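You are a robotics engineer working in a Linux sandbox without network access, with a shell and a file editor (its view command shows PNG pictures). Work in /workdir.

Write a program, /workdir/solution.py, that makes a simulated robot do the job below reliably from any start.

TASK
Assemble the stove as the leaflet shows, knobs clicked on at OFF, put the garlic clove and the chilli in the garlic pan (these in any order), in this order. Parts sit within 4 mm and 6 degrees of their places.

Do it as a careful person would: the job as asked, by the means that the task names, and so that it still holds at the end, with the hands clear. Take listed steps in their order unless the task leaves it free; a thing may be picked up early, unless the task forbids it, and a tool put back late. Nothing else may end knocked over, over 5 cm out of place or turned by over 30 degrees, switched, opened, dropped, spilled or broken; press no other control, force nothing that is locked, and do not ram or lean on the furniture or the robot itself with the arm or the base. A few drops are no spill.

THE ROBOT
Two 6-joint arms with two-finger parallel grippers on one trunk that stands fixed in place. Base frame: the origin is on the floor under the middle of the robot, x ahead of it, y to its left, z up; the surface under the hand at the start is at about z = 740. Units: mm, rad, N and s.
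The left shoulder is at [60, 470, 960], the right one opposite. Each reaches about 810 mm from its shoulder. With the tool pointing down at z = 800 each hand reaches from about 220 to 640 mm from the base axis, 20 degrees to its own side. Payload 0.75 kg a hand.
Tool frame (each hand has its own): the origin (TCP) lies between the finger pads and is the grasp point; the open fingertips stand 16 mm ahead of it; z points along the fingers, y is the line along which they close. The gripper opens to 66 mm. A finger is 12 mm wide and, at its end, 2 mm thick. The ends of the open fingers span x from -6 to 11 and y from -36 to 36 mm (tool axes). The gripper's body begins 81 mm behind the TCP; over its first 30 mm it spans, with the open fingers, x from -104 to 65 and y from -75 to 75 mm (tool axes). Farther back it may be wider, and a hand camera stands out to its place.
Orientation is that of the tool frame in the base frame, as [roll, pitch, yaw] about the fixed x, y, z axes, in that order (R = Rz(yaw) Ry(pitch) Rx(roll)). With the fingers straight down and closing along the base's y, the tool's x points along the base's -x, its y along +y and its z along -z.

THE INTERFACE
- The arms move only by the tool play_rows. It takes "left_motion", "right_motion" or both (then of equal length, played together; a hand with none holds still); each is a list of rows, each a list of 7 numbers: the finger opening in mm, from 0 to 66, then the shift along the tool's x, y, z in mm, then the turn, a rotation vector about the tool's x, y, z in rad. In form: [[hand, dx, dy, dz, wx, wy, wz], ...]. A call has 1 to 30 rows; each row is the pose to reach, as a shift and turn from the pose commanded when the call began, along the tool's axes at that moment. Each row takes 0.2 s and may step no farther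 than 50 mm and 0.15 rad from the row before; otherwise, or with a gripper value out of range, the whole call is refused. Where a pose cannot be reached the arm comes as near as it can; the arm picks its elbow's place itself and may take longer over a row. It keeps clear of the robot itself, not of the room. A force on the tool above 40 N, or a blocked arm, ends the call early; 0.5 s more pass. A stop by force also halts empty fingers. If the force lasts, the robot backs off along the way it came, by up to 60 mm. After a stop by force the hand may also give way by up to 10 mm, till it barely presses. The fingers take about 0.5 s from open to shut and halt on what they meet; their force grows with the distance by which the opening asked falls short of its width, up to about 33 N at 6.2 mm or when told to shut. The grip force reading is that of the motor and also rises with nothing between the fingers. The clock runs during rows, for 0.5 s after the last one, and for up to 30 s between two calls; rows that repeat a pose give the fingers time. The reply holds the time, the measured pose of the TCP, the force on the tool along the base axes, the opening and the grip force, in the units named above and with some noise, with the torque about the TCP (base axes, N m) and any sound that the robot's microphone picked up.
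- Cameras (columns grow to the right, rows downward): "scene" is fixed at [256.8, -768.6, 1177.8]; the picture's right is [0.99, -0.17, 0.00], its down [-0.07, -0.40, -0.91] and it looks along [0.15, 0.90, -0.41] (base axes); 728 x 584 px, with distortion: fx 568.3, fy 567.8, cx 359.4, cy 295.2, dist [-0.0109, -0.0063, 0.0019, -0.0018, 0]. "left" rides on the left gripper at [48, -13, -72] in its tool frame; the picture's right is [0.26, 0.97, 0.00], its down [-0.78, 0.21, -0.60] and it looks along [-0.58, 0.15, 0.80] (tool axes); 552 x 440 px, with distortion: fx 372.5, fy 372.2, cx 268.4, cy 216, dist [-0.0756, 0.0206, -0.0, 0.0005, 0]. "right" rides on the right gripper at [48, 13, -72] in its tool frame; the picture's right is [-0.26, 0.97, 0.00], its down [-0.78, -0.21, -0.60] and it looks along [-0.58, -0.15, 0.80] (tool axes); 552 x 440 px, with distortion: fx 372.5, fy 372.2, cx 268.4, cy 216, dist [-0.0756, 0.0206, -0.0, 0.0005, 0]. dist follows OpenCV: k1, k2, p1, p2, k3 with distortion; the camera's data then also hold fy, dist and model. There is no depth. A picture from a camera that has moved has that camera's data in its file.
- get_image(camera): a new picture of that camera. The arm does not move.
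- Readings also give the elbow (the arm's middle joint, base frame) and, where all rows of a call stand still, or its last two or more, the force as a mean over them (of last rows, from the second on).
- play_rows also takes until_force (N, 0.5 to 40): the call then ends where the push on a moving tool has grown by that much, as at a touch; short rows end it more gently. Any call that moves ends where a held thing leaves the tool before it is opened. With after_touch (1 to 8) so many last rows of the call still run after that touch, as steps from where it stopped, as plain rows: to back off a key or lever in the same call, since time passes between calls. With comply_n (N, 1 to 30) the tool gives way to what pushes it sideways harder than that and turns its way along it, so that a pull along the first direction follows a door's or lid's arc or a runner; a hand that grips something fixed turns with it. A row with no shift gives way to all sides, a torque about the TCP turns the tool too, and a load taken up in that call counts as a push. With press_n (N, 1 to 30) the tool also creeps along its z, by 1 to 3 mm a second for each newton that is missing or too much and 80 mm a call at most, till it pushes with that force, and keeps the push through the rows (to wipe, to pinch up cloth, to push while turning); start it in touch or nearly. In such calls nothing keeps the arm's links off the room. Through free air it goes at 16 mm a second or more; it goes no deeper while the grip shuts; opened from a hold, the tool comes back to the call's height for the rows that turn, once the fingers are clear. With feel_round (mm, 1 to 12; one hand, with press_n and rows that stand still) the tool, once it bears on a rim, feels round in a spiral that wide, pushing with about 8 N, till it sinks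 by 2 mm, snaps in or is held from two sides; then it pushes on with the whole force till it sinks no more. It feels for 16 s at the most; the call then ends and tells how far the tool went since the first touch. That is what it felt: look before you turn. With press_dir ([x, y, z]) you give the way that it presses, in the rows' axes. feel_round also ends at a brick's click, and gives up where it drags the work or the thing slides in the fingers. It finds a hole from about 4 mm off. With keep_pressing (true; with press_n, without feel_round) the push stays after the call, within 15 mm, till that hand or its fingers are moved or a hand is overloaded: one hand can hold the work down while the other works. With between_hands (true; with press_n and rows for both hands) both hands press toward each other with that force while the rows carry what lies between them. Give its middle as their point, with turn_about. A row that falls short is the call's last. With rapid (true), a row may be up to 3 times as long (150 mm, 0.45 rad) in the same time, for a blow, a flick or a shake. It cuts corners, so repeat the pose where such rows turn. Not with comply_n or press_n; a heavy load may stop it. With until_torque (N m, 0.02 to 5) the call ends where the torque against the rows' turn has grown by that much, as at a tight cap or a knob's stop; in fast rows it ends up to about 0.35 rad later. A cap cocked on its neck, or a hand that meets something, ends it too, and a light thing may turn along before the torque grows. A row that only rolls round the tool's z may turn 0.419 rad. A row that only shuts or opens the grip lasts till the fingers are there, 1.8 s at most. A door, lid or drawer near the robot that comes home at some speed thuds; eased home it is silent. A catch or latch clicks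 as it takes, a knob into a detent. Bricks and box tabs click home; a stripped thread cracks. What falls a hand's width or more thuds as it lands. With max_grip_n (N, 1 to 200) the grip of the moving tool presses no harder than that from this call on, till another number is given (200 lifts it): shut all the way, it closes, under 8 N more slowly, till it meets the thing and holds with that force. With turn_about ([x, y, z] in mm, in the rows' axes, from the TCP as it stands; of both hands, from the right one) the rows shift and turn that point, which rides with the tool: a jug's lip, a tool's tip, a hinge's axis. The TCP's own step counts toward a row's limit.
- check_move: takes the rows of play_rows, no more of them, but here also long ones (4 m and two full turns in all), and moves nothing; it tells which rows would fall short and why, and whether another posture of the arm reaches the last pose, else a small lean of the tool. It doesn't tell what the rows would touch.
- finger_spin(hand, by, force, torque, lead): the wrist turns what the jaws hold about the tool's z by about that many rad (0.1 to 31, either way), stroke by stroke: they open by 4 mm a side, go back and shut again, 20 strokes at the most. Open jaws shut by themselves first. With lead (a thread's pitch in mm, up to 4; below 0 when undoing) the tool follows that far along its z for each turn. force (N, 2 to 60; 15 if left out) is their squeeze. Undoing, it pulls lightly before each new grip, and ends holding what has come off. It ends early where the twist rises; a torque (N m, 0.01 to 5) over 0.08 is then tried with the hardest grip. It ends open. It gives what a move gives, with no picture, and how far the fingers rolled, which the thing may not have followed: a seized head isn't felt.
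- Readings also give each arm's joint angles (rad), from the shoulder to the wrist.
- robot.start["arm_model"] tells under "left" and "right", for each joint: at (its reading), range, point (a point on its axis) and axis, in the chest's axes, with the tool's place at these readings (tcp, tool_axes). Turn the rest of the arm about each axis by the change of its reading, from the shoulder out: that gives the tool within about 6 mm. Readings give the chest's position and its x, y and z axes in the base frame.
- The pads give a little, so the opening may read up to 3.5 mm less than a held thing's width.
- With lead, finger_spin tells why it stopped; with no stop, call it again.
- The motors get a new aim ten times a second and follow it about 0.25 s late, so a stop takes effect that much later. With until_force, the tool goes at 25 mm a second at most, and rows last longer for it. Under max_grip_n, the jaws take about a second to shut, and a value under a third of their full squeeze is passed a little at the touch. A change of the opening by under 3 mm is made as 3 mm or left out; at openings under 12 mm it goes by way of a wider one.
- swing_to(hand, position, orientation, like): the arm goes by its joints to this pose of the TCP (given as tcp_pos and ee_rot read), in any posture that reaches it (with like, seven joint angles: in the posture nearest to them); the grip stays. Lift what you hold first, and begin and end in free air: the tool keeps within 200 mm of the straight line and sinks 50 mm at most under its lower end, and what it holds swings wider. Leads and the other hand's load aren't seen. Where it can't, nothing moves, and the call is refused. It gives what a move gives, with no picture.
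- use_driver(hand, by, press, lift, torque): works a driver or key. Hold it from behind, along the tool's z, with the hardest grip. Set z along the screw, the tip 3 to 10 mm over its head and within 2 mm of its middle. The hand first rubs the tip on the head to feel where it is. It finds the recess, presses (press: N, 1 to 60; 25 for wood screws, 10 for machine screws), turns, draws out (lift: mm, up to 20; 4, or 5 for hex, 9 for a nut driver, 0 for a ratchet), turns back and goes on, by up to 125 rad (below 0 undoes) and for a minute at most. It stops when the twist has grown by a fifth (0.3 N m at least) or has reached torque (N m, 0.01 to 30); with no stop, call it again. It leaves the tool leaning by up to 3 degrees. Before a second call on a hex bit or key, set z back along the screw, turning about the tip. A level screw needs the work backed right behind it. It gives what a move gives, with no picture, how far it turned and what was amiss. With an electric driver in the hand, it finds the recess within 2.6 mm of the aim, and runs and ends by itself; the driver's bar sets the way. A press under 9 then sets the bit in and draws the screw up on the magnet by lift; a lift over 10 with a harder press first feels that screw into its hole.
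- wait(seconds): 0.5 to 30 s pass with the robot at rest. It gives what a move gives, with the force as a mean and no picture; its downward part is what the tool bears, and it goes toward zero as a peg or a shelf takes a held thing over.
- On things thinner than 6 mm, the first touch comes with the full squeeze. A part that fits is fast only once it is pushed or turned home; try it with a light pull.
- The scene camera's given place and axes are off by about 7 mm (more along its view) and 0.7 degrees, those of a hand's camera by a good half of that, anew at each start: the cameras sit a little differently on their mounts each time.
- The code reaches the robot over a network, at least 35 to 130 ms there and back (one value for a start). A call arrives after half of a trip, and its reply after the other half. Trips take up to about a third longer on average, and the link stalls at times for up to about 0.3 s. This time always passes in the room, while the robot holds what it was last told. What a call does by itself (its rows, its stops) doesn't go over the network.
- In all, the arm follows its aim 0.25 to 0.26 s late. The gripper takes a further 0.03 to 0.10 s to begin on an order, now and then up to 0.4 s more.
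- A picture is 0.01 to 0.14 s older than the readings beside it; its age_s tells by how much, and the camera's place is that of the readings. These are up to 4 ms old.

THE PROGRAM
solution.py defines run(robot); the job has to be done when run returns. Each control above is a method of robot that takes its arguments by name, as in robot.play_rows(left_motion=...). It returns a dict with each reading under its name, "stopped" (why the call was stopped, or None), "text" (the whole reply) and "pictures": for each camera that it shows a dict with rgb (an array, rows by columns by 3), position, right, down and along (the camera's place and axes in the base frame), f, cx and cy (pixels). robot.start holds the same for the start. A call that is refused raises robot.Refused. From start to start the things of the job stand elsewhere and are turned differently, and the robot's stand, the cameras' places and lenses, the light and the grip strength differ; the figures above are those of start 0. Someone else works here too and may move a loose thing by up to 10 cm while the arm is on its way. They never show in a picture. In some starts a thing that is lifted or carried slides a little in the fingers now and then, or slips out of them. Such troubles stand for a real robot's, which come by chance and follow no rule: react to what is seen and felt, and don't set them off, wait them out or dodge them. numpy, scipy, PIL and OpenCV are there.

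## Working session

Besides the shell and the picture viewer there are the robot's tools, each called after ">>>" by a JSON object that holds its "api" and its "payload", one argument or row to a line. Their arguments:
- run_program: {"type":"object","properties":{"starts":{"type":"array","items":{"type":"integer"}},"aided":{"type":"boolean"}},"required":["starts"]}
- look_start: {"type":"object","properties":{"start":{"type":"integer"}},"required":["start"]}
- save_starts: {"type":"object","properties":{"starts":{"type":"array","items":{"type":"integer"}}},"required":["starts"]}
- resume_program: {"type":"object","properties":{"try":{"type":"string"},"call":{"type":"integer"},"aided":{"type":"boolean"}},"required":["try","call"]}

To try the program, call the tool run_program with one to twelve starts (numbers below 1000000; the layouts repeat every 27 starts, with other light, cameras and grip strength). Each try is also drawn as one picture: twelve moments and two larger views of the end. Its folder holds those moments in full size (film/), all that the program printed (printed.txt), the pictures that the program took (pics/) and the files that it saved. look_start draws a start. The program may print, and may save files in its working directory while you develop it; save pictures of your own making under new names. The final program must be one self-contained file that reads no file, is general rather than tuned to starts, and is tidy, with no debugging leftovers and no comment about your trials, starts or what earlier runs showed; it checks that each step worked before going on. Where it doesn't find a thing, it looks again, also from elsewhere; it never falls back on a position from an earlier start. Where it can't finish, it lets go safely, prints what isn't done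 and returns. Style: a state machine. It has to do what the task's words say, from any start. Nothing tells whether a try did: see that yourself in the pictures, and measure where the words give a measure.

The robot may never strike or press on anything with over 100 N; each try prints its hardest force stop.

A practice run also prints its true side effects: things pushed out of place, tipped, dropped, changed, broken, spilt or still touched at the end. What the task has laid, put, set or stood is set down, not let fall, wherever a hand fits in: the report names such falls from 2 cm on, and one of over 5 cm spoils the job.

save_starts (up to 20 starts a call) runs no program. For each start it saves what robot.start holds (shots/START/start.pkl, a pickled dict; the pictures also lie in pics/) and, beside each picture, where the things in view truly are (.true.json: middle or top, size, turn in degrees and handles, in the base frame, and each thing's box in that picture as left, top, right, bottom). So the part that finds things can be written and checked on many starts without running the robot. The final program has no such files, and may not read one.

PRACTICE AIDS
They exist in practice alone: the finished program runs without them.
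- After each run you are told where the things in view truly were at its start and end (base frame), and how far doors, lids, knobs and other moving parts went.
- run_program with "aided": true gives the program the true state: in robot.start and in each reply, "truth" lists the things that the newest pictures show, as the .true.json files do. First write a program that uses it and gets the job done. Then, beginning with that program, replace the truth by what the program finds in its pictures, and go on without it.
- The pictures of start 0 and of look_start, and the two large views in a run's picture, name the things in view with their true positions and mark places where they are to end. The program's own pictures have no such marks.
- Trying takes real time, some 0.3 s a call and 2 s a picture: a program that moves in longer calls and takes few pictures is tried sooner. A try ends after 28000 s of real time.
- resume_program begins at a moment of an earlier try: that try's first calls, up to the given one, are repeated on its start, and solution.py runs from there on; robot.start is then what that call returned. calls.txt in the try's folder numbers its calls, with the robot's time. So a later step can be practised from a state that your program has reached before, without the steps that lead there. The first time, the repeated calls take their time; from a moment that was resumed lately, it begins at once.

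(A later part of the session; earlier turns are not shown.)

```bash
cd /workdir && cat src/e_parts.py
```

```text
# ---------------------------------------------------------------- the kinds of parts

class Solid:
    """An upright block with rounded corners in its owner's frame, or a ring round a hollow that flares upward."""

    def __init__(self, top, radius=0.0, half=(0, 0), at=(0, 0), yaw=0.0, hollow=-np.inf, flare=0.0):
        self.top, self.radius, self.half, self.hollow, self.flare = top, radius, np.array(half), hollow, flare
        self.pose = turn(z=yaw) @ shift(*at)

    def distance(self, points):
        local = (points - self.pose[:3, 3]) @ self.pose[:3, :3]
        plan, heights = local[:, :2], local[:, 2]
        beyond = np.abs(plan) - self.half
        aside = np.linalg.norm(np.maximum(beyond, 0), axis=1) + np.minimum(beyond.max(1), 0) - self.radius
        within = (self.hollow + self.flare * heights - np.linalg.norm(plan, axis=1)) / np.hypot(1, self.flare)
        return np.max([aside, within, heights - self.top, -heights], 0)

    def corners(self):
        ways = apply(turn(z=np.pi / 16), circle(1, 0))
        plan = ways * self.radius + np.sign(ways) * np.r_[self.half, 0]
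        if self.half.any():
            plan = path(plan, step=25, closed=True).points
        return apply(self.pose, np.r_[plan, plan + [0, 0, self.top]])


def pinch(point, past, tilt=0.0, slope=0.0):
    """Tool pose that pinches across y at a point, with the fingertips that far past it.

    The fingers lean by tilt about the line of closing, and that line rises toward -y by slope.
    """
    return shift(*point) @ turn(x=-slope) @ turn(y=tilt) @ DOWN @ shift(-PADS_X, 0, past - TIPS_Z)


def pinches(point, lowest, ways, tilts):
    """Level pinches round a point whose fingertips reach down to the height lowest."""
    return [upright(*point, way) @ pinch((0, 0, 0), (point[2] - lowest - 5 * abs(np.sin(tilt))) / np.cos(tilt), tilt)
            for way in ways for tilt in tilts]


def rim_pinches(radius, height, past, slope, bearings, tilts):
    """Pinches on a sloping wall, with the hand either way round."""
    return [turn(z=bearing - np.pi / 2) @ pinch((0, radius, height), past, tilt, slope)
            @ shift(PADS_X) @ turn(z=flip) @ shift(-PADS_X)
            for bearing in bearings for tilt in tilts for flip in (0, np.pi)]


def slope_of(grasp):
    return np.arcsin(abs(grasp[2, 1]))


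ROUND = np.arange(24) * np.pi / 12
BOTH_WAYS = (0, np.pi)
TILTS = (0, -0.15, 0.15, -0.3, 0.3, -0.45, -0.58, -0.7, -0.82)


class Kind:
    """What a sort of part looks like, the room that it takes and how it is held.

    A mark is the part of its edges that tells the heading of an otherwise round thing; slack is by how many
    mm its outline may differ from the model, and hue bounds the ratios of red to green and to blue on it.
    A thing that is held by its rim droops till the rim has about the slope hang, and lands on its far edge
    first, whose radius and height are its heel. An open-work thing has bars that fingers can reach between,
    and a light one lines up with fingers that close on it askew.
    """

    def __init__(self, name, edges, solids, grasps, width, gape, period=0.0, mark=None, slack=0.4, hue=None,
                 contrast=0.03, force=200.0, levels=(TRAY_Z, TOP_Z), hang=None, heel=None, rim=None, guesses=4,
                 bars=None, light=False):
        self.name, self.body, self.mark, self.solids, self.grasps = name, edges, mark, solids, grasps
        self.width, self.gape, self.period, self.slack, self.hue, self.force = width, gape, period, slack, hue, force
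        self.contrast, self.levels, self.hang, self.edges = contrast, levels, hang, edges + mark if mark else edges
        self.heel, self.rim, self.bars, self.light = heel, rim, bars or solids, light
        self.corners = np.concatenate([solid.corners() for solid in solids])
        self.radius = np.linalg.norm(self.corners[:, :2], axis=1).max()
        self.height = self.corners[:, 2].max()
        self.focus = (self.corners.min(0) + self.corners.max(0)) / 2
        self.cell = float(np.clip(np.linalg.norm(edges.points[:, :2], axis=1).max() / 18, 1.3, 3.0))
        self.pattern = self.edges[::max(1, len(self.edges.points) // 90) | 1]
        self.stances = headings(np.arange(0, period, min(0.2, 2.2 * self.cell / self.radius)) if period else [0.0])
        self.guises, self.guesses, self.sway, self.odds, self.waist = [self], guesses, 0.01, 0.0, None

    def may_lie(self, tilts, spins=(0.0,), **changes):
        """Adds the guise of such a thing after a fall, leaning by one of the tilts after a spin about its own axis.

        A guise with a waist has to be stood up again: it is pinched at that height, and falls onto its foot
        when it is let go leaning by less than its tipping.
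        """
        guise = copy.copy(self)
        guise.stances, guise.guesses, guise.sway, guise.odds = [], 12, 0.12, -0.08
        vars(guise).update(changes)
        for tilt, spin in itertools.product(tilts, spins):
            pose = turn(x=tilt) @ turn(z=spin) @ shift(z=-self.height / 2)
            pose[2, 3] -= apply(pose, guise.corners)[:, 2].min()
            count = max(21, 2.2 * self.radius / self.cell) if self.period else 1 + 21 * np.sin(tilt)
            guise.stances += [yaw @ pose for yaw in headings(np.linspace(0, 2 * np.pi, round(count), endpoint=False))]
        self.guises.append(guise)

    def may_topple(self, figure, tilts, spins=(0.0,), **changes):
        self.may_lie(tilts, spins, **dict(
            dict(edges=figure, pattern=figure, body=figure, mark=None, corners=np.concatenate(figure.pieces),
                 cell=1.6, guesses=120, slack=0.7, force=15.0), **changes))

    def opening(self, twist):
        """How wide the fingers are opened that come at the thing askew by this angle."""
        return min(OPEN, self.gape + self.radius * np.sin(abs(twist)))

    def reaches(self, view, pose, miss):
        """How many pixels to seek for the edges, round by round, if the pose may be that many mm off."""
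        scale = view.lens[0, 0] / np.linalg.norm(view.pose[:3, 3] - pose[:3, 3])
        last = max(2.0, self.slack * scale / 0.6)
        return np.geomspace(max(miss * scale, 2 * last), last, 4)

    def refine(self, views, pose, spread):
        spread = np.array(spread) * [1, 1, 1, 1, 1, 1 if self.period else 1e-3]
        return fit(views, self.edges, pose, spread, self.reaches(views[0], pose, 1.5 * spread[0]))

    def merit(self, view, match, share=0.77):
        """From 0 to 1: how sure it is that the match shows such a thing, of which that share should be in view."""
        seen, found = match.shares(slice(len(self.body.points)), self.contrast)
        points = apply(match.pose, self.body.points)
        if self.hue and view.off_hue(view.project(points), self.hue).sum() >= 0.55 * view.shows(points).sum():
            return 0.0
        return found * min(1.0, 0.5 + 0.5 * seen / share) * (seen > 0.3 * share)

    def marked(self, match):
        """From 0 to 1: how sure the heading of the match is; it is enough that one kind of the mark's edges shows."""
        kinds = self.mark.kinds if self.mark else ()
        shares = (match.shares(len(self.body.points) + np.flatnonzero(kinds == kind), 0.08) for kind in set(kinds))
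        return max((found * min(1.0, 2 * seen) for seen, found in shares), default=1.0)

    def candidates(self, view, centre, radius):
        """Things of this kind that seem to stand about centre, the best first."""
        things, spread = [], (3 if self.waist else 4,) * 2 + (1.3 + 20 * self.sway, self.sway, self.sway, 0.15)
        for pose in view.search(self.pattern, centre, radius, self.stances, self.cell, self.guesses, 0.5, self.hue):
            match = self.refine([view], pose, spread)
            if self.mark and self.period and self.merit(view, match) > 0.4:
                foot = match.pose[:3, 3]
                turned = [self.refine([view], upright(*foot, heading(guess)), (2, 2, 1, self.sway, self.sway, 0.15))
                          for guess in view.search(self.mark, foot, self.cell, self.stances, self.cell, 3, 0.4)]
                match = max(turned + [match], key=lambda each: self.marked(each) + self.merit(view, each))
            things.append(Thing(self, match.pose, self.merit(view, match), self.marked(match) > 0.55))
        return sorted(things, key=Thing.rank, reverse=True)

    def confirm(self, pose, view, views):
        """The thing that one of the views shows at this pose, as all of them place it."""
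        ray, spread = unit(pose[:3, 3] - view.pose[:3, 3]), (2, 2, 2, self.sway, self.sway, 0.1)
        pose = max((self.refine(views, moved(pose, depth * ray), spread) for depth in np.arange(-24, 25, 8)),
                   key=lambda match: match.found - 0.005 * abs(match.pose[2, 3] - pose[2, 3])).pose
        matches = [self.refine([each], pose, (1, 1, 1, 0.02, 0.02, 0.02)) for each in views]
        merits = sorted(self.merit(each, match, 0.55) for each, match in zip(views, matches))
        plausible = min(abs(lean(stance) - lean(pose)) for stance in self.stances) < 0.3
        headed = np.median([self.marked(match) for match in matches]) > 0.55
        return Thing(self, pose, plausible * np.mean(merits[1:] + merits), headed)

    def near(self, view, frame, pose, spread, tries=120):
        """The thing that the view shows about this pose, which may be off by the spread along the frame's axes."""
        edges = self.edges.seen_from(apply(inverse(pose), view.pose[:3, 3])).at(inverse(frame) @ pose)
        reaches = self.reaches(view, pose, 3.5)
        starts = np.random.default_rng(0).normal(size=(tries, 6)) * np.linspace(0, 3, tries)[:, None] ** 0.5
        expected = fit([view], self.edges, pose, [1e-3] * 6, reaches[-1:])
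        share = np.clip(0.8 * expected.shares(slice(len(self.body.points)), FAINT)[0], 0.1, 0.4)
        unmarked = expected.shares(slice(len(self.body.points), None), FAINT)[0] < 0.3
        best, most = None, -np.inf
        for count, start in enumerate(starts):
            match = fit([view], edges, frame, spread, reaches, start * spread)
            strain = np.linalg.norm(to_vector(inverse(frame) @ match.pose) / spread)
            match.pose = match.pose @ inverse(frame) @ pose
            thing = Thing(self, match.pose, self.merit(view, match, share), unmarked or self.marked(match) > 0.5)
            if thing.rank() - 0.02 * strain > most:
                best, most = thing, thing.rank() - 0.02 * strain
            if best.headed and best.merit > 0.92 - 0.002 * count:
                break
        return best


class Thing:
    """A part that has been seen: how sure that is, whether its heading is known and which step it serves."""

    def __init__(self, kind, pose, merit=1.0, headed=True):
        self.kind, self.pose, self.merit, self.headed = kind, pose, merit, headed
        self.step = None

    def rank(self):
        return self.merit + 0.2 * self.headed + self.kind.odds

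    def middle(self):
        return apply(self.pose, (0, 0, self.kind.height / 2))

    def focus(self):
        return apply(self.pose, self.kind.focus)

    def bottom(self):
        return apply(self.pose, self.kind.corners)[:, 2].min()

    def distance(self, points, closely=False):
        local = apply(inverse(self.pose), points)
        return np.min([solid.distance(local) for solid in (self.kind.bars if closely else self.kind.solids)], axis=0)

    def hulls(self):
        return [apply(self.pose, solid.corners()) for solid in self.kind.solids]

    def clashes(self, other):
        """Whether the two claim the same place."""
        here, there = self.pose[:3, 3], other.pose[:3, 3]
        middles = np.array([here + [0, 0, 9], there + [0, 0, 9]])
        return abs(here[2] - there[2]) < 10 and min(np.linalg.norm(here - there) - 18, other.distance(middles)[0],
                                                    self.distance(middles)[1]) < 0


def lathed(*profile):
    """Corners of a round body with these (radius, height) pairs."""
    return np.concatenate([circle(radius, z, 28) for radius, z in profile])


def head(name, crown, spigot, bore):
    edges = (ring(bore, 43.5, DARK, count=20) + ring(spigot - 1.4, 43.5, count=36) + ring(crown, 36.6)
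             + ring(spigot, 37, outward=1, up=0, count=36) + ring(crown, 25.5, outward=1, up=-0.2))
    kind = Kind(name, edges, [Solid(43.5, crown)], pinches((0, 0, 31), 23, ROUND, TILTS), 2 * crown,
                min(OPEN, 2 * crown + 14), force=8.0)
    figure = Figure([lathed((17, 0), (17, 17.5)), lathed((17, 17.5), (crown, 26.2), (crown, 36.8)),
                     lathed((spigot, 36.8), (spigot, 42), (spigot - 1.4, 43.5))], ANY,
                    ring(bore + 0.5, 43.5, count=16), ring(spigot - 1.4, 43.5, count=20),
                    ring(17, 0, up=-1, count=20), ring(bore + 1.9, 0, up=-1, count=16))
    kind.may_topple(figure, np.linspace(0.3, np.pi, 11), waist=31, tipping=0.4, hue=((0.9, 1.0), (1.4, 2.0)))
    return kind


def cap(name, radius, shoulder_z, foot_z, *top):
    edges = joined([ring(radius, shoulder_z, WARM, -1, 0.35, 60), ring(radius - 0.1, foot_z, WARM, 1, -0.05, 60), *top])
    kind = Kind(name, edges, [Solid(11, radius)], pinches((0, 0, 4), 1, ROUND, TILTS), 2 * radius,
                min(OPEN, 2 * radius + 14), slack=0.6, hue=((1.0, 1.3), (2.0, 30)), contrast=0.08, force=6.0)
    disc, recess = [lathed((radius, 0), (radius, 8), (radius - 3, 10.5))], ring(radius - 6, 0, up=-1, count=36)
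    figure = Figure(disc, WARM)
    kind.may_topple(figure, (0.4, 0.7, 1.0), waist=4.5, tipping=1.15, guesses=20, odds=-0.15)
    kind.may_topple(Figure(disc, WARM, recess), (2.2, 2.5, 2.8, np.pi), waist=4.5, tipping=1.15, guesses=20,
                    body=figure, mark=recess, odds=0.12)
    return kind


def food(name, outline, half_length, tint, hue, contrast):
    """A bent piece of food: rolled by a quarter turn it looks straight, and by two it is bent the other way.

    The tint sets it off from any ground that it may fall on, wood included.
    """
    kind = Kind(name, rounded(outline, 9, WARM), [Solid(18, 10, (half_length - 10, 0))],
                pinches((-4, 0, 9), 2.5, BOTH_WAYS, TILTS), 19, 36, 2 * np.pi, slack=2.0, hue=hue, contrast=contrast,
                force=5.0, levels=(TRAY_Z, TOP_Z, GRATE_Z + 3), guesses=20, light=True)
    x, y, _ = np.array(outline + outline[:1]).T
    tip = x.argmax()
    spine = (np.interp(x, x[:tip + 1], y[:tip + 1]) + np.interp(x, x[:tip - 1:-1], y[:tip - 1:-1]))[:-1] / 2
    for quarters in range(3):
        rolled = rounded(outline - np.outer(spine, [0, quarters, 0]), 9, tint)
        kind.may_lie([0.0], edges=rolled, pattern=rolled, body=rolled, guesses=20, sway=0.01, odds=0.0)
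    return kind


def support_edges():
    arms = []
    for k in range(8):
        inner, outer = (51, 126) if k % 2 else (34.4, 90)
        lines = [path([(inner, 1.8), (inner, -1.8)], 33.6, DARK, face=(1, 0, 0.3))]
        for side in (1, -1):
            lines += [path([(inner + 1, 1.8 * side), (outer - 8, 1.8 * side)], 33.6, side, 5.5, (0, -side, 0.3)),
                      path([(inner + 1, 1.8 * side), (outer - 14, 1.8 * side)], 24.1, side, 5.5, (0, side, 0))]
            if k % 2 == 0:
                lines.append(rod((88.3, 8 * side, 3), (88.3, 80 * side, 3), 2.7, DARK, 8))
        arms.append(joined(lines).at(turn(z=k * np.pi / 4)))
    return joined(arms)


def handle_edges():
    """The handle's outline as it shows against wood, and that of its bright top."""
    core, top = (path(side[::-1], kind=LIGHT, step=6) + path(np.multiply(side, [1, -1, 1]), kind=LIGHT, step=6)
                 for side in ([(97, 4.1, 38.5), (125, 5.3, 44.7), (160, 6.5, 50.5), (205, 5.8, 57.5)],
                              [(112, 4.9, 43.8), (160, 7.6, 52.5), (198, 7.6, 58.5)]))
    return (Edges(core.points, core.directions, COLD, girths=-3.1) + top).at(turn(z=-0.012))


SPOON_SIDE = np.array([(-109.6, 2.5, 3), (-105.2, 6.6, 4), (20, 6.7, 4), (31.5, 7.7, 4), (41.3, 11.9, 3),
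                       (53.7, 17.2, 3), (68, 20.9, 3), (82.4, 21.7, 3), (95, 19.4, 3), (105.1, 12.3, 3),
                       (110.3, 4, 3)])
GARLIC_OUTLINE = [(-18, 4, 3), (-14.4, -4.3, 5), (-8.2, -8.9, 8), (-1, -10.5, 8), (7.2, -7.4, 6), (13.3, -1.2, 3),
                  (17.8, 6.3, 1), (8.1, 7.8, 4), (-2, 9.4, 7), (-12, 10, 6)]
CHILLI_OUTLINE = [(-28.1, 2.8, 5), (-25.1, -3.1, 7), (-19.1, -7.2, 8), (-7.9, -9, 8), (3.9, -8, 7), (17.1, -3.7, 4),
                  (29.7, 4.6, 1), (15, 5.6, 3.5), (-2, 6.6, 7), (-21.2, 9.7, 8), (-26, 8, 6)]
HANDLE_SIDE = np.array([125.0, 8.4, 43.0])

BOWL = Kind("drip bowl", ring(75.8, 25.5, count=72) + ring(32.7, 2.5, count=48)
            + ring(50.7, 2.5, outward=-0.7, up=0.7, count=48) + ring(76, 17.5, outward=1, up=-0.1, count=48),
            [Solid(27, 76, hollow=48, flare=1.0)], rim_pinches(71.8, 21.0, 10, 0.77, ROUND, (0, -0.3, 0.3)), 8, 18,
            hang=1.17, heel=(76, 17.5), rim=(73, 0, 25))
LARGE_HEAD, SMALL_HEAD = head("large burner head", 28, 21.3, 8.1), head("small burner head", 22, 15.5, 6.6)
LARGE_CAP = cap("large burner cap", 28.6, 9.4, 0)
SMALL_CAP = cap("small burner cap", 22.8, 7.6, -1.2, ring(13, 9.7, count=20))
SUPPORT = Kind("pan support", support_edges(), [Solid(34, half=(91, 91))],
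               [turn(z=way) @ grasp for way in ROUND[::6] for grasp in pinches((43, 0, 29), 20, BOTH_WAYS, TILTS)],
               4, 28, np.pi / 2, bars=[Solid(6, 3, (0, 88), (88, 0), way) for way in ROUND[::6]]
               + [Solid(34, 3, (29 + 9 * (k % 2), 0), (62 + 26 * (k % 2), 0), way) for k, way in enumerate(ROUND[::3])])
KNOB = Kind("stove knob", rounded_ring(19.2, 2.3, 4.7, DARK, 60)[np.abs(circle(1, 0, 60)[:, 1]) > 0.4],
            [Solid(8, 19), Solid(25, 2, (15, 4))], pinches((0, 0, 17), 9, BOTH_WAYS, TILTS), 11, 30, 2 * np.pi,
            path(rectangle(7, 1.55), 25, LIGHT, 2.0, closed=True).at(shift(9)), slack=0.7, contrast=0.06,
            force=10.0, light=True)
SPOON = Kind("stirring spoon", rounded(np.r_[SPOON_SIDE * [1, -1, 1], SPOON_SIDE[::-1]], 6, WARM, 5),
             [Solid(11, 7.5, (102, 0)), Solid(11, 22, (8, 0), (80, 0))],
             [grasp for x in (8, -25, -55, -80) for grasp in pinches((x, 0, 5), 1, BOTH_WAYS, TILTS)], 14, 28,
             2 * np.pi, slack=0.9, hue=((1.1, 1.5), (2.2, 8)), contrast=0.1, force=18.0, levels=(TRAY_Z + 8, GRATE_Z))
PAN = Kind("garlic pan", ring(86.3, 33.9, count=72) + ring(81.3, 33.4, [ANY, DARK] * 30, count=60),
           [Solid(38, 87, hollow=66), Solid(61, 10, (62, 0), (145, 0))],
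           [grasp for slope in (0.5, 0.35) for grasp in rim_pinches(
               78.5, 25, 12, slope, np.radians(np.arange(20, 341, 8)), np.linspace(-0.625, 0.625, 11))], 5, 26,
           2 * np.pi, handle_edges(), slack=0.8, levels=(TABLE_Z, GRATE_Z), hang=0.6, heel=(65, 0), rim=(86, 0, 30))
GARLIC = food("garlic clove", GARLIC_OUTLINE, 18, CREAM, ((0.9, 1.0), (1.45, 2.6)), 0.04)
CHILLI = food("chilli", CHILLI_OUTLINE, 30, WARM, ((2.0, 2.0), (30, 30)), 0.25)

BOWL.may_lie((0.15, 0.35, 0.55), guesses=25)
SUPPORT.may_lie((0.2, 0.4), (0, np.pi / 4))
SPOON.may_lie([0.25], (-np.pi / 2, np.pi / 2))
PAN.may_lie([0.0])
KNOB.may_topple(Figure([lathed((19.5, 0), (17.7, 8)), box_points((-17.3, 17.3), (-5.5, 5.5), (8, 25))], DARK),
                (0.5, 1.0, 1.5, 1.85, 2.25, 2.7, np.pi), (0, np.pi / 2), waist=5, tipping=0.8, width=38, gape=54)
```

```bash
cd /workdir && cat tools/jumps.py; cat dev/log.py | head -60; ls dev; cat dev/trace.py; cat tools/calls.py; cat tools/mkresume.py | head -40
```

```text
from rl import *
import os
for d in sorted(glob.glob('/workdir/runs/0*_start*')):
    n0=int(d.split('/')[-1][:3]); st=int(d.split('start')[1])
    if n0<int(sys.argv[1]) or not os.path.exists(d+'/log.pkl'): continue
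    try: r=Run(f'{n0}_{st}')
    except Exception as e: continue
    last={}; ptcp=None
    for n in sorted(r.calls):
        o=r.calls[n]['o']; ts=o.get('truth') or []
        tcps=[np.array(o[s+'_tcp_pos']) for s in('left','right') if s+'_tcp_pos' in o]
        cur={}
        for t in ts: cur.setdefault(t['name'],[]).append((np.array(t.get('centre',t.get('top'))),t.get('yaw',0),t.get('tilt'),n))
        for k,l in cur.items():
            if k in last and len(last[k])==len(l) and last[k][0][3]==n-1 and tcps and ptcp:
                for p,y,ti,_ in l:
                    q,yq,_,_=min(last[k],key=lambda a:np.linalg.norm(a[0]-p))
                    far=min(np.linalg.norm((a-b)[:2]) for a in tcps+ptcp for b in(p,q))
                    if (np.linalg.norm(p-q)>3.5 or abs(wrap(y-yq,360))>6) and far>125 and k not in('pan','garlic pan','table stove body'):
                        print(n0,st,'#%d'%n,k,apply(inverse(r.S),q).round(),'->',apply(inverse(r.S),p).round(),'dyaw',y-yq,'tilt',ti,'far %.0f'%far,r.calls[n]['name'],r.calls[n]['kw'].get('max_grip_n',''))
        last=cur; ptcp=tcps or ptcp


# ================= development harness
import pickle, time, traceback
np.set_printoptions(precision=1, suppress=True, linewidth=200)
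LOG = []; OUT = open("out.txt", "w")
def note(*a): print(*a, file=OUT, flush=True)
class Proxy:
    def __init__(s, robot): s.r = robot; s.start = robot.start; s.Refused = robot.Refused; s.n = 0; s.truth = robot.start.get("truth"); s.clock = 0
    def __getattr__(s, name):
        def call(**kw):
            s.n += 1
            o = getattr(s.r, name)(**kw); s.truth = o.get("truth") or s.truth; s.clock = o.get("clock", s.clock)
            LOG.append(dict(t="call", n=s.n, name=name, kw=kw, o={k: v for k, v in o.items() if k != "pictures"}))
            for p in o.get("pictures", {}).values(): p["n"] = s.n
            if o.get("stopped") or "press_n" in kw or "sound" in o.get("text", "") or "out of reach" in o.get("text", ""):
                note("  #%d" % s.n, name, "STOP" if o.get("stopped") else "", [l[:230] for l in o["text"].split("\n") if "out of" in l or not l.startswith(("left", "right", "chest", "clock", "truth", "stops so"))])
            return o
        return call
_view = Arm.view
def _logged_view(self, picture, joints):
    v = _view(self, picture, joints); v.n = picture.get("n", 0)
    LOG.append(dict(t="view", n=v.n, side=self.side, pose=v.pose, mount=self.calibration.mount, width=self.width, joints=joints, foot=self.calibration.foot))
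    return v
Arm.view = _logged_view
def dev(main, robot):
    global ROBOT
    ROBOT = Proxy(robot); t0 = time.process_time()
    try: main(ROBOT)
    except Exception: note(traceback.format_exc()); print("CRASH", traceback.format_exc()[-300:])
    finally: note("cpu", round(time.process_time() - t0)); pickle.dump(LOG, open("log.pkl", "wb"))
body.py
bowls.py
calib.py
caps.py
dropper.py
lenient.py
log.py
offset.py
part.py
resume.py
stats.py
survey.py
trace.py
upto.py
weak.py
def P(T, ref=None):
    p = T[:3, 3] - (ref[:3, 3] if ref is not None else 0); t = np.degrees(T[:2, 2])
    return "(%.1f %.1f %.1f|%.1f %.1f %.0f)" % (*p, *t, np.degrees(wrap(heading(T) - (heading(ref) if ref is not None else 0))))
STOVE_T = []
def true_of(thing):
    out = []
    for t in ROBOT.truth or []:
        if t["name"] == "table stove body" and not STOVE_T: STOVE_T.append(upright(*t["centre"][:2], 0, np.radians(t["yaw"] + 90)))
    for t in ROBOT.truth or []:
        if STOVE_T and t["name"] == ("pan" if thing.kind.name == PAN.name else thing.kind.name):
            p = apply(inverse(STOVE_T[0]), t.get("centre", t.get("top"))); out.append((np.linalg.norm(p - thing.middle()), "T(%.0f %.0f %.0f|%s %.0f)" % (*p, t.get("tilt", ""), t["yaw"] - np.degrees(heading(STOVE_T[0])))))
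    return min(out)[1] if out else ""
def wrapm(name, after):
    f = getattr(Job, name)
    def g(self, *a, **k):
        n = ROBOT.n + 1
        try: r = f(self, *a, **k)
        except (Stopped, ROBOT.Refused) as e: note("#%d" % ROBOT.n, name, "EXC", repr(e)[:200]); raise
        except Exception: note(traceback.format_exc()); raise
        after(self, n, r, *a); return r
    setattr(Job, name, g)
def snap(self, tag, thing=None):
    LOG.append(dict(t="mark", n=ROBOT.n, tag=tag, kind=thing.kind.name if thing else None, guise=thing and [g is thing.kind for g in thing.kind.guises].index(True), pose=thing.pose.copy() if thing else None, held=self.held))
SNAPS = {}
def _plan(self, n, r):
    m = self.move
    if r is State.APPROACH: note("#%d t=%.0f PLAN %s try %d %s cost %.1f tilt %.0f from %s to %s" % (ROBOT.n, ROBOT.clock, self.step.name, self.step.tries, m.arm.side, m.cost, np.degrees(lean(self.step.thing.pose @ m.grasp @ DOWN)), P(self.step.thing.pose), P(m.goal)), "TWIST %.1f" % m.twist if m.twist else "")
    else: note("#%d PLAN ->" % ROBOT.n, r, self.step and self.step.name)
wrapm("plan", _plan)
wrapm("survey", lambda s, n, r: note("SURVEY", [k.name for k in s.missing()], "; ".join("%s %.2f%s %s" % (t.kind.name, t.merit, "" if t.headed else "?", P(t.pose)) for t in s.scene.things)))
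wrapm("calibrate", lambda s, n, r: [note("CAL", a.side, a.calibration.errors[:6] * 1e3, a.calibration.errors[18:21], P(inverse(a.calibration.foot))) for a in s.arms])
wrapm("calibrate", lambda s, n, r: LOG.append(dict(t="cal", **{a.side: (a.calibration.origin, a.calibration.errors) for a in s.arms})))
def _look(s, n, v, *a):
    [e for e in LOG if e["t"] == "view"][-1].update(pose=v.pose); s._d = "d%s" % (s.arm.pose[:3, 3] - s.arm.calibration.tool(s.arm.joints)[:3, 3]); true_of(Thing(BOWL, np.eye(4)))
wrapm("look", _look)
_near = Kind.near
def near(self, view, frame, pose, spread, *a):
    r = _near(self, view, frame, pose, spread, *a); LOG.append(dict(t="near", n=view.n, kind=self.name, guise=[g is self for g in self.guises].index(True), frame=frame, pose=pose, spread=spread, out=r.pose, merit=r.merit)); SNAPS["m"] = r.merit; return r
Kind.near = near
def _track(s, n, r, view, thing, *a):
    note("   #%d track" % ROBOT.n, s._d, "%.2f%s %s was %s" % (r.merit, "" if r.headed else "?", P(r.pose), P(thing.pose, r.pose)) if r else "NONE %.2f " % SNAPS["m"] + P(thing.pose), true_of(thing)); snap(s, "track", r or thing)
wrapm("track", _track)
wrapm("sight_load", lambda s, n, r: (note("   #%d load" % ROBOT.n, s._d, "%.2f" % SNAPS["m"], "" if SNAPS["m"] > SURE else "UNSEEN", "slid", P(s.move.grasp @ s.held), "at", P(s.load().pose), true_of(s.step.thing), "w", s.arm.width), snap(s, "load", s.step.thing)))
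wrapm("grasp", lambda s, n, r: note("   #%d grasp" % ROBOT.n, r.name, "w", s.arm.width, s.arm.reply[s.arm.side + "_grasp_force"], P(s.move.grasp @ s.held) if s.held is not None else "MISSED"))
wrapm("bring", lambda s, n, r, h, *a: note("     #%d bring %.0f:" % (ROBOT.n, h), P(s.arm.pose @ s.resting(), s.move.goal), s.arm.reply[s.arm.side + "_contact_force"]))
wrapm("push", lambda s, n, r, h, *a: note("     #%d push %.0f:" % (ROBOT.n, h), P(s.arm.pose @ s.resting(), s.move.goal), s.arm.reply[s.arm.side + "_contact_force"]))
wrapm("check", lambda s, n, r: note("   CHECK", "done" if s.step.done else "FAILED " + r.name, "%.2f" % s.step.misfit(s.step.thing)))
for _n in ("seek", "recover", "review", "centre", "try_again"): wrapm(_n, lambda s, n, r, _n=_n: note("#%d" % n, _n.upper(), r.name, s.step and s.step.thing and P(s.step.thing.pose)))
def D(t): return "g%d %.2f%s mid(%.0f %.0f %.0f) lean %.0f" % ([g is t.kind for g in t.kind.guises].index(True), t.merit, "" if t.headed else "?", *t.middle(), np.degrees(lean(t.pose)))
wrapm("examine", lambda s, n, r, g: (note("  #%d EXAMINE" % n, D(g), "->", r and D(r), true_of(r or g)), snap(s, "examine", r or g)))
for _n in ("travel",): wrapm(_n, lambda *a: None)
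_follow = Arm.follow
def follow(self, poses, free=True, **k):
    r = _follow(self, poses, free, **k); miss = self.pose[:3, 3] - poses[-1][:3, 3]
    force = self.calibration.foot[:3, :3] @ self.reply[self.side + "_contact_force"]
    LOG.append(dict(t="follow", n=ROBOT.n, free=free, ok=r, miss=miss, force=force))
    if not r: note("  #%d blocked" % ROBOT.n, miss, force)
    return r
Arm.follow = follow
def main(robot):
    job = Job(robot); tweak(job); job.run()
def tweak(job): pass
def run(robot): dev(main, robot)
wrapm("relocate", lambda s, n, r: note("#%d RELOCATE" % n, r, P(inverse(s.arms[0].calibration.origin))))
wrapm("look", lambda s, n, r, *a: None)
GOALS = {"drip bowl": [(35, 130, 805), (35, -130, 805)], "large burner head": [(35, 130, 807)], "small burner head": [(35, -130, 807)], "large burner cap": [(35, 130, 827)], "small burner cap": [(35, -130, 827)],
         "pan support": [(35, 130, 827, 0, 90), (35, -130, 827, 0, 90)], "stove knob": [(-104, 130, 823, 0, 360), (-104, -130, 823, 0, 360)], "stirring spoon": [(0, 0, 816, 0, 360)], "pan": [(35, -130, 848, -35, 360)],
         "garlic clove": [(35, -130, 856)], "chilli": [(35, -130, 856)]}
def judge():
    ROBOT.get_image(camera="scene"); last = {}
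    for e in LOG:
        if e["t"] == "call":
            now = {}
            for t in e["o"].get("truth") or []: now.setdefault(t["name"], []).append(t)
            for name, ts in now.items():
                c = lambda t: np.array(t.get("centre", t.get("top")))
                old = sorted(last.get(name, []), key=lambda o: -min(np.linalg.norm(c(o) - c(t)) for t in ts))
                last[name] = (ts + old)[:max(len(ts), len(GOALS.get(name, [0])))]
    if not last: return
    b = last["table stove body"][0]; S = upright(*b["centre"][:2], 0, np.radians(b["yaw"] + 90)); bad = []; worst = 0
    for name, goals in GOALS.items():
        for g in goals:
            d, t = min(((apply(inverse(S), t.get("centre", t.get("top"))) - g[:3], t) for t in last.get(name, [])), key=lambda a: np.linalg.norm(a[0]), default=(np.ones(3) * 999, {}))
            yaw = wrap(t.get("yaw", 0) - b["yaw"] - g[3], g[4]) if len(g) > 3 else 0
            food = name in ("garlic clove", "chilli"); off = np.linalg.norm(d) if not food else max(np.hypot(*d[:2]) / 14, abs(d[2]) / 2); worst = max(worst, off * (not food))
            if off > 4 or not food and np.hypot(yaw, t.get("tilt") or 0) > 6: bad.append("%s %s yaw %.0f tilt %s" % (name, d.round(), yaw, t.get("tilt")))
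    note("JUDGE", "BAD " + "; ".join(bad) if bad else "OK", "worst %.1f" % worst, "stove", apply(inverse(STOVE_T[0]), b["centre"])[:2], "t=%.0f" % ROBOT.clock)
def main(robot):
    job = Job(robot); tweak(job); job.run(); judge()
from rl import *
r=Run(sys.argv[1]); a,b=int(sys.argv[2]),int(sys.argv[3])
for n in range(a,b+1):
    if n not in r.calls: continue
    c=r.calls[n]; o=c['o']; kw=c['kw']
    side='left' if 'left_motion' in kw or kw.get('hand')=='left' or kw.get('camera')=='left' else 'right'
    rows=kw.get(side+'_motion')
    opt={k:v for k,v in kw.items() if 'motion' not in k and k not in('position','orientation')}
    s=f"#{n} {c['name']} {side[0]} {opt if opt else ''}"
    if rows: s+=f" rows {len(rows)} last {np.round(rows[-1],2).tolist()}"
    if side+'_tcp_pos' in o: s+=f"\n     t {o['clock']} tcp {o[side+'_tcp_pos']} F {o[side+'_contact_force']} T {o[side+'_ft_torque']} w {o[side+'_gripper_width']} g {o[side+'_grasp_force']}"
    print(s)
"""mkresume.py RUN NDONE -> dev/resume.py : restores calibration and the first NDONE steps"""
from rl import *
r=Run(sys.argv[1]); nd=int(sys.argv[2]); out={}
cal=[e for e in r.log if e['t']=='cal']
for side in ('left','right'):
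    ks=[k for k,s in sorted(r.views) if s==side]
    e=r.views[(ks[1],side)]; mirror=1 if side=='right' else -1
    gm=inverse(forward(mirror,e['joints']))@given_pose(r.pic(ks[1],side))
    if cal: o,er=cal[0][side]
    else:
        cnt={}
        for v in r.log:
            if v['t']=='view' and v['side']==side: cnt[v['n']]=cnt.get(v['n'],0)+1
        ks=[k for k in ks if cnt[k]>1]
        a=Arm(Fake(r.start),side); shots=[(r.pic(k,side),r.views[(k,side)]['joints']) for k in ks]
        a.calibration.start_from(r.views[(ks[-1],side)]['foot']); print(side,len(ks),calibrate(a,shots),a.calibration.errors[:6]*1e3)
        o,er=a.calibration.origin,a.calibration.errors
    out[side]=(gm.tolist(),o.tolist(),er.tolist())
open('/workdir/dev/resume.py','w').write(f'''RESUME = {out!r}
STOVE_T.append(np.array({r.S.tolist()!r}))
Arm.given_mount = property(lambda self: np.array(RESUME[self.side][0]))
def _calibrate(self):
    for arm in self.arms:
        arm.calibration.origin = np.array(RESUME[arm.side][1]); arm.calibration.adopt(np.array(RESUME[arm.side][2]))
        arm.synchronise()
    self.scene.to_base = inverse(self.arms[0].calibration.foot)
    self.arm = min(self.arms, key=lambda arm: abs(arm.pose[1, 3]))
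    for step in self.steps[:{nd}]:
        step.thing = Thing(step.kind, step.places[0].pose.copy()); step.thing.step = step; step.done = step.reviewed = step.clicked = True
        step.clicked = step.places[0].clicks; self.scene.things.append(step.thing)
    return State.SURVEY
Job.calibrate = _calibrate
''')
```

```bash
cd /workdir && cat src/d_arm.py; sed -n 1,20p src/c_stove.py; grep -n "def fingers" -A14 src/*.py
```

```text
# ---------------------------------------------------------------- one arm: its calibration, moves and camera

class Calibration:
    """Where an arm's tool and camera truly are for given joint readings, in the stove's frame."""

    SPREAD = np.r_[0.01, 0.03, 0.03, 0.06, 0.06, 0.06,            # offsets of the joints
                   1e-6, 0.001, 0.001, 0.005, 0.005, 1e-6,        # their give under load
                   30, 30, 4, 0.004, 0.004, 0.1,                  # the arm's foot
                   3.5, 2.5, 4, 0.005, 0.005, 0.005]              # the camera's mount
    GIVE = np.r_[0, 0.0003, 0, -0.005, -0.005, 0]
    JITTER = np.r_[0.3, 0.3, 0.3, 0.002, 0.002, 0.002]
    FINGER_JITTER = np.r_[0.7, 0.3, 0.3, 0.0007, 0.0007, 0.0007]

    def __init__(self, side):
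        self.side, self.mirror = side, 1 if side == "right" else -1
        self.origin = np.eye(4)
        self.finger_match = None
        self.adopt(np.zeros(len(self.SPREAD)))

    def start_from(self, origin):
        self.origin = origin
        self.adopt(self.errors)

    def adopt(self, errors):
        self.errors = errors
        self.offsets, give, foot, mount = errors.reshape(4, 6)
        self.give = self.GIVE + give
        pivot = shift(*shoulder(self.mirror))
        self.foot = self.origin @ pivot @ from_vector(foot) @ inverse(pivot)
        self.mount = MOUNTS[self.side] @ from_vector(mount)

    def tool(self, joints):
        return self.foot @ forward(self.mirror, joints + self.offsets + self.give * loads(joints))

    def joints(self, tool):
        true = backward(self.mirror, inverse(self.foot) @ tool)
        return true - self.offsets - self.give * loads(true - self.offsets)

    def solve(self, sightings):
        """Fits all errors to the fingers as seen and to (joints, match) pairs that locate the camera."""
        def weight(match, floor):
            spread = np.linalg.inv(match.information / 4 + 1e-6 * np.eye(6)) + np.diag(floor ** 2)
            return np.linalg.cholesky(np.linalg.inv(spread)).T

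        weights = [weight(match, self.JITTER) for _, match in sightings]
        finger_weight = weight(self.finger_match, self.FINGER_JITTER)

        def misses(scaled):
            self.adopt(scaled * self.SPREAD)
            rows = [scaled, finger_weight @ to_vector(inverse(self.finger_match.pose) @ self.mount)]
            for (joints, match), weights_here in zip(sightings, weights):
                miss = weights_here @ to_vector(inverse(match.pose) @ self.tool(joints) @ self.mount)
                rows.append(miss / (1 + miss @ miss / 25) ** 0.4)
            return np.concatenate(rows)

        self.adopt(least_squares(misses, self.errors / self.SPREAD, method="lm").x * self.SPREAD)


class Arm:
    """Moves the tool through true poses, allowing for the sag and the friction of the joints."""

    SAG = np.array([0, 2.3, 3.0, 0, 10, 0]) * 1e-3

    def __init__(self, robot, side):
        self.robot, self.side = robot, side
        self.calibration = Calibration(side)
        self.mirror = self.calibration.mirror
        self.drift = np.eye(4)
        self.extra_sag, self.empty_sag = np.zeros(6), np.zeros(6)
        self.friction = np.array([4, 11, 10, 3, 3, 4]) * 1e-3
        self.opening, self.heard = OPEN, ""
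        self.read(robot.start)
        self.command, self.in_step = self.joints - self.sag(self.joints), False

    def read(self, reply):
        pose = shift(*reply[self.side + "_tcp_pos"])
        pose[:3, :3] = Rotation.from_euler("xyz", reply[self.side + "_ee_rot"]).as_matrix()
        self.joints = backward(self.mirror, pose)
        self.width = reply[self.side + "_gripper_width"]
        self.heard += "".join(line for line in reply.get("text", "").splitlines() if "heard" in line)
        self.reply = reply

    @property
    def pose(self):
        return self.drift @ self.calibration.tool(self.joints)

    @property
    def shoulder(self):
        return apply(self.calibration.foot, shoulder(self.mirror))

    def joints_for(self, pose):
        return self.calibration.joints(inverse(self.drift) @ pose)

    def joints_near(self, pose, joints):
        """The posture within the limits that comes nearest to the pose on the way from these joint angles."""
        return np.clip(joints + wrap(self.joints_for(pose) - joints), JOINT_LOW - 0.03, JOINT_HIGH + 0.03)

    def reaches(self, pose):
        return within_limits(self.joints_for(pose))

    def sag(self, joints):
        return self.SAG * loads(joints) + self.extra_sag

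    def play(self, commands, **options):
        """Plays joint commands as rows; tells whether all of them were played."""
        steps, last = [], self.command
        for command in commands:
            step = to_vector(inverse(forward(self.mirror, last)) @ forward(self.mirror, command))
            count = int(max(np.linalg.norm(step[:3]) / 42, np.linalg.norm(step[3:]) / 0.13)) + 1
            steps += list(np.linspace(last, command, count + 1)[1:])
            last = command
        for first in range(0, len(steps), 30):
            chunk = steps[first:first + 30]
            origin = inverse(forward(self.mirror, self.command))
            rows = [[self.opening] + to_vector(origin @ forward(self.mirror, step)).tolist() for step in chunk]
            self.read(self.robot.play_rows(**{self.side + "_motion": rows}, **options))
            self.command = chunk[-1]
            cut_short = self.reply["stopped"] or "out of reach" in self.reply["text"]
            if cut_short or "press_n" in options:
                self.command, self.in_step = self.joints - self.sag(self.joints), False
                return not cut_short
        return True

    def synchronise(self):
        """Makes the commanded pose known again, by a swing to where the arm already is."""
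        if not self.in_step:
            command = self.joints - self.sag(self.joints)
            pose = forward(self.mirror, command)
            try:
                self.read(self.robot.swing_to(hand=self.side, position=pose[:3, 3].tolist(),
                                              orientation=Rotation.from_matrix(pose[:3, :3]).as_euler("xyz").tolist()))
            except self.robot.Refused:
                return
            self.command, self.in_step = command, not self.reply["stopped"]

    def follow(self, poses, free=True, **options):
        """One row for each pose; in free air the sag and friction that show at the end are learnt."""
        resting, ways, commands = self.joints, np.zeros(6), []
        for pose in poses:
            joints = self.joints_near(pose, resting)
            moving = np.abs(joints - resting) > 0.0015
            ways, resting = np.where(moving, np.sign(joints - resting), ways), np.where(moving, joints, resting)
            commands.append(resting - self.sag(resting) + ways * self.friction)
        done = self.play(commands + commands[-1:], **options)
        if done and free:
            miss = self.pose[:3, 3] - poses[-1][:3, 3]
            force = self.calibration.foot[:3, :3] @ self.reply[self.side + "_contact_force"]
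            if np.linalg.norm(miss) > 6 and force @ unit(miss) > 9:
                return False
            surprise = np.clip(self.joints - resting, -0.02, 0.02) * np.abs(ways) * self.in_step
            self.extra_sag += 0.4 * surprise
            self.friction = np.clip(self.friction - 0.12 * surprise * ways, 0.001, 0.02)
        return done

    def line(self, start, end, step=30.0):
        change = to_vector(inverse(start) @ end)
        count = int(max(np.linalg.norm(change[:3]) / step, np.linalg.norm(change[3:]) / (step * 0.004))) + 1
        return [blend(start, end, (k + 1) / count) for k in range(count)]

    def move(self, pose, step=30.0, free=True, **options):
        return self.follow(self.line(self.pose, pose, step), free, **options)

    def settle(self, pose, tolerance=0.8, point=(0, 0, TIPS_Z), tries=5):
        """Moves till this point of the tool lies within the tolerance of where the pose has it."""
        for _ in range(tries):
            if np.linalg.norm(apply(self.pose, point) - apply(pose, point)) < tolerance:
                break
            if not self.move(pose, 15.0):
                return False
        return True

    def grip(self, opening, force=200.0):
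        """Opens or shuts the fingers with the arm at rest."""
        if self.opening > 0:
            self.empty_sag = self.extra_sag.copy()
        self.opening, self.extra_sag = float(opening), self.empty_sag.copy()
        return self.play([self.joints - self.sag(self.joints)] * 4, max_grip_n=force)

    def picture(self):
        """A new picture, with the joint readings that belong to it."""
        picture = self.robot.get_image(camera=self.side)["pictures"][self.side]
        tool = given_pose(picture) @ inverse(self.given_mount)
        self.joints = backward(self.mirror, tool)
        return picture

    @property
    def given_mount(self):
        start = self.robot.start
        tool = shift(*start[self.side + "_tcp_pos"])
        tool[:3, :3] = Rotation.from_euler("xyz", start[self.side + "_ee_rot"]).as_matrix()
        return inverse(tool) @ given_pose(start["pictures"][self.side])

    def view(self, picture, joints):
        tool = self.drift @ self.calibration.tool(joints)
        return View(picture, tool @ self.calibration.mount).without(
            apply(tool, hull) for hull in finger_pair(FINGER_HULL, self.width))


def given_pose(picture):
    pose = shift(*picture["position"])
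    axes = np.array([picture["right"], picture["down"], picture["along"]]).T
    pose[:3, :3] = Rotation.from_matrix(axes).as_matrix()
    return pose


# ---------------------------------------------------------------- the stove body and the hand

TABLE_Z, TRAY_Z, TOP_Z, FRAME_Z = 740.0, 744.0, 810.0, 815.0
HEAD_Z, BOWL_Z, CAP_Z, GRATE_Z = 784.6, 792.2, 821.8, 844.0
HALF_DEPTH, HALF_WIDTH = 140.0, 240.0
BURNER_X, SPINDLE_X, SIDE_Y = 35.0, -104.0, 130.0
PANEL = (-102.0, -195.0, TOP_Z)
LARGE, SMALL = 1, -1


def strokes(lines, y=0.0):
    """Both edges of the printed strokes along these lines."""
    middle = joined(path(line, TOP_Z + 0.3, step=2.0) for line in lines).at(shift(-0.15, y + 0.1))
    left = 0.55 * np.cross([0, 0, 1], middle.directions)
    return joined(Edges(middle.points + kind * left, middle.directions, kind, (0, 0, 1)) for kind in (LIGHT, DARK))


def oval(x, y, height, width):
src/f_scene.py:68:def fingers(opening):
src/f_scene.py-69-    return np.concatenate(finger_pair(FINGER_BODY, opening))
src/f_scene.py-70-
src/f_scene.py-71-
src/f_scene.py-72-def hand(opening):
src/f_scene.py-73-    return np.r_[HAND_BODY, fingers(opening)]
src/f_scene.py-74-
src/f_scene.py-75-
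src/f_scene.py-76-def aimed(arm, target, distance, swing, pitch, row=-0.2):
src/f_scene.py-77-    """Tool pose that shows the target from that far off, at that height in the picture."""
src/f_scene.py-78-    toward = np.asarray(target) - arm.shoulder
src/f_scene.py-79-    tool = turn(z=np.arctan2(toward[1], toward[0]) + swing) @ turn(y=-pitch) @ DOWN
src/f_scene.py-80-    return moved(tool, target - apply(tool @ arm.calibration.mount, distance * unit(np.array([0, row, 1]))))
src/f_scene.py-81-
src/f_scene.py-82-
```

```bash
cd /workdir/tools && cat rl.py; cd /workdir; grep -l "drip bowl" runs/0[23]*/out.txt | wc -l; grep -n "TIPS_Z\b.*=\|^FINGER_BODY\|^FINGER_HULL\|^PADS_X" -A2 src/c_stove.py; for f in runs/03*/out.txt; do n=$(grep -c "PLAN drip bowl" $f); late=$(awk '/PLAN (large|small) burner head/{h=1} h&&/PLAN drip bowl/{print $1,$2; exit}' $f); [ -n "$late" ] && echo $f $late; done
```

```text
from core import *
import json
from lg import rdir
class Run:
    def __init__(s,name):
        s.dir=rdir(name); s.log=pickle.load(open(s.dir+'/log.pkl','rb')); s.start=int(s.dir.split('start')[1])
        s.calls={e['n']:e for e in s.log if e['t']=='call'}
        s.views={}
        for e in s.log:
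            if e['t']=='view': s.views[(e['n'],e['side'])]=e
        from lay import truth
        s.t0=truth(s.start%27); b=s.t0['table stove body'][0]; s.S=upright(b[0],b[1],0,np.radians(b[3]+90))
    def pic(s,n,side):
        if n==0: f=f'{s.dir}/pics/000_{side}'
        else:
            fs=sorted((x for x in glob.glob(s.dir+'/pics/*.png') if not x.split('/')[-1].startswith('000_')),key=lambda x:int(x.split('/')[-1].split('_')[0])); ns=[k for k in sorted(s.calls) if s.calls[k]['name']=='get_image']
            f=fs[ns.index(n)][:-4]; assert f.endswith(side)
        p=json.load(open(f+'.json')); p['rgb']=cv2.imread(f+'.png')[...,::-1].copy(); return p
    def view(s,n,side=None):
        side=side or s.calls[n]['kw']['camera']; e=s.views[(n,side)]; tool=e['pose']@inverse(e['mount'])
        v=View(s.pic(n,side),e['pose']).without(apply(tool,h) for h in finger_pair(FINGER_HULL,e['width'])); v.tool=tool; v.e=e; v.n=n; return v
    def truth(s,n=None):
        out=[]
        for t in s.calls[n]['o'].get('truth',[]):
            if 'centre' in t: out.append((t['name'],apply(inverse(s.S),t['centre']),np.radians(t.get('yaw',0))-heading(s.S),t))
        return out
def label(im,t):
    im=np.ascontiguousarray(im); cv2.putText(im,str(t),(4,14),0,0.5,(0,0,0),3); cv2.putText(im,str(t),(4,14),0,0.5,(255,255,0),1); return im
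class Fake:
    def __init__(s,st): s.start=pickle.load(open(f'/workdir/shots/{st%27}/start.pkl','rb'))
def recal(r,side,verbose=False):
    a=Arm(Fake(r.start),side); ks=[k for k,s in sorted(r.views) if s==side and not r.views[(k,s)].get('tag')]
    if side=='left': ks=ks[:10]
    shots=[(r.pic(k,side),r.views[(k,side)]['joints']) for k in ks]
    a.calibration.origin=r.views[(ks[-1],side)]['foot']; a.calibration.adopt(a.calibration.errors); n=calibrate(a,shots); a.ks=ks; a.shots=shots
    return a
def survey(name):
    import os
    r=Run(name); f=f'/workdir/view/cal_{name}.pkl'
    if not os.path.exists(f): pickle.dump({s:(lambda c:(c.origin,c.errors))(recal(r,s).calibration) for s in ('left','right')},open(f,'wb'))
    C=pickle.load(open(f,'rb')); out=[]
    for (n,side),e in sorted(r.views.items()):
        if e.get('tag'):
            a=Arm(Fake(r.start),side); a.calibration.origin=C[side][0]; a.calibration.adopt(C[side][1]); v=a.view(r.pic(n,side),e['joints']); v.n=n; v.side=side; out.append(v)
    return r,out
def tr(r):
    return [(k,apply(inverse(r.S),p[:3]),np.radians(p[3])-heading(r.S)) for k,l in r.t0.items() for p in l]
118
52:PADS_X, TIPS_Z = 1.8, 14.0
53-MOUNTS = {"left": from_vector(np.array([47.2, -12.65, -72.95, -0.5439, -0.4186, 1.2643])),
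54-          "right": from_vector(np.array([47.1, 12.65, -72.25, -0.4483, -0.5823, 1.7593]))}
--
56:FINGER_HULL = np.r_[FINGER_OUTLINE, [(19, 28, -40), (19, 5, -40), (-23, 6, -42), (-23, 30, -42), (29, 7, -62),
57-                                     (29, 28, -62), (-28, 9, -75), (-28, 28, -75)]]
58-
runs/033_start124/out.txt #541 t=1120
```

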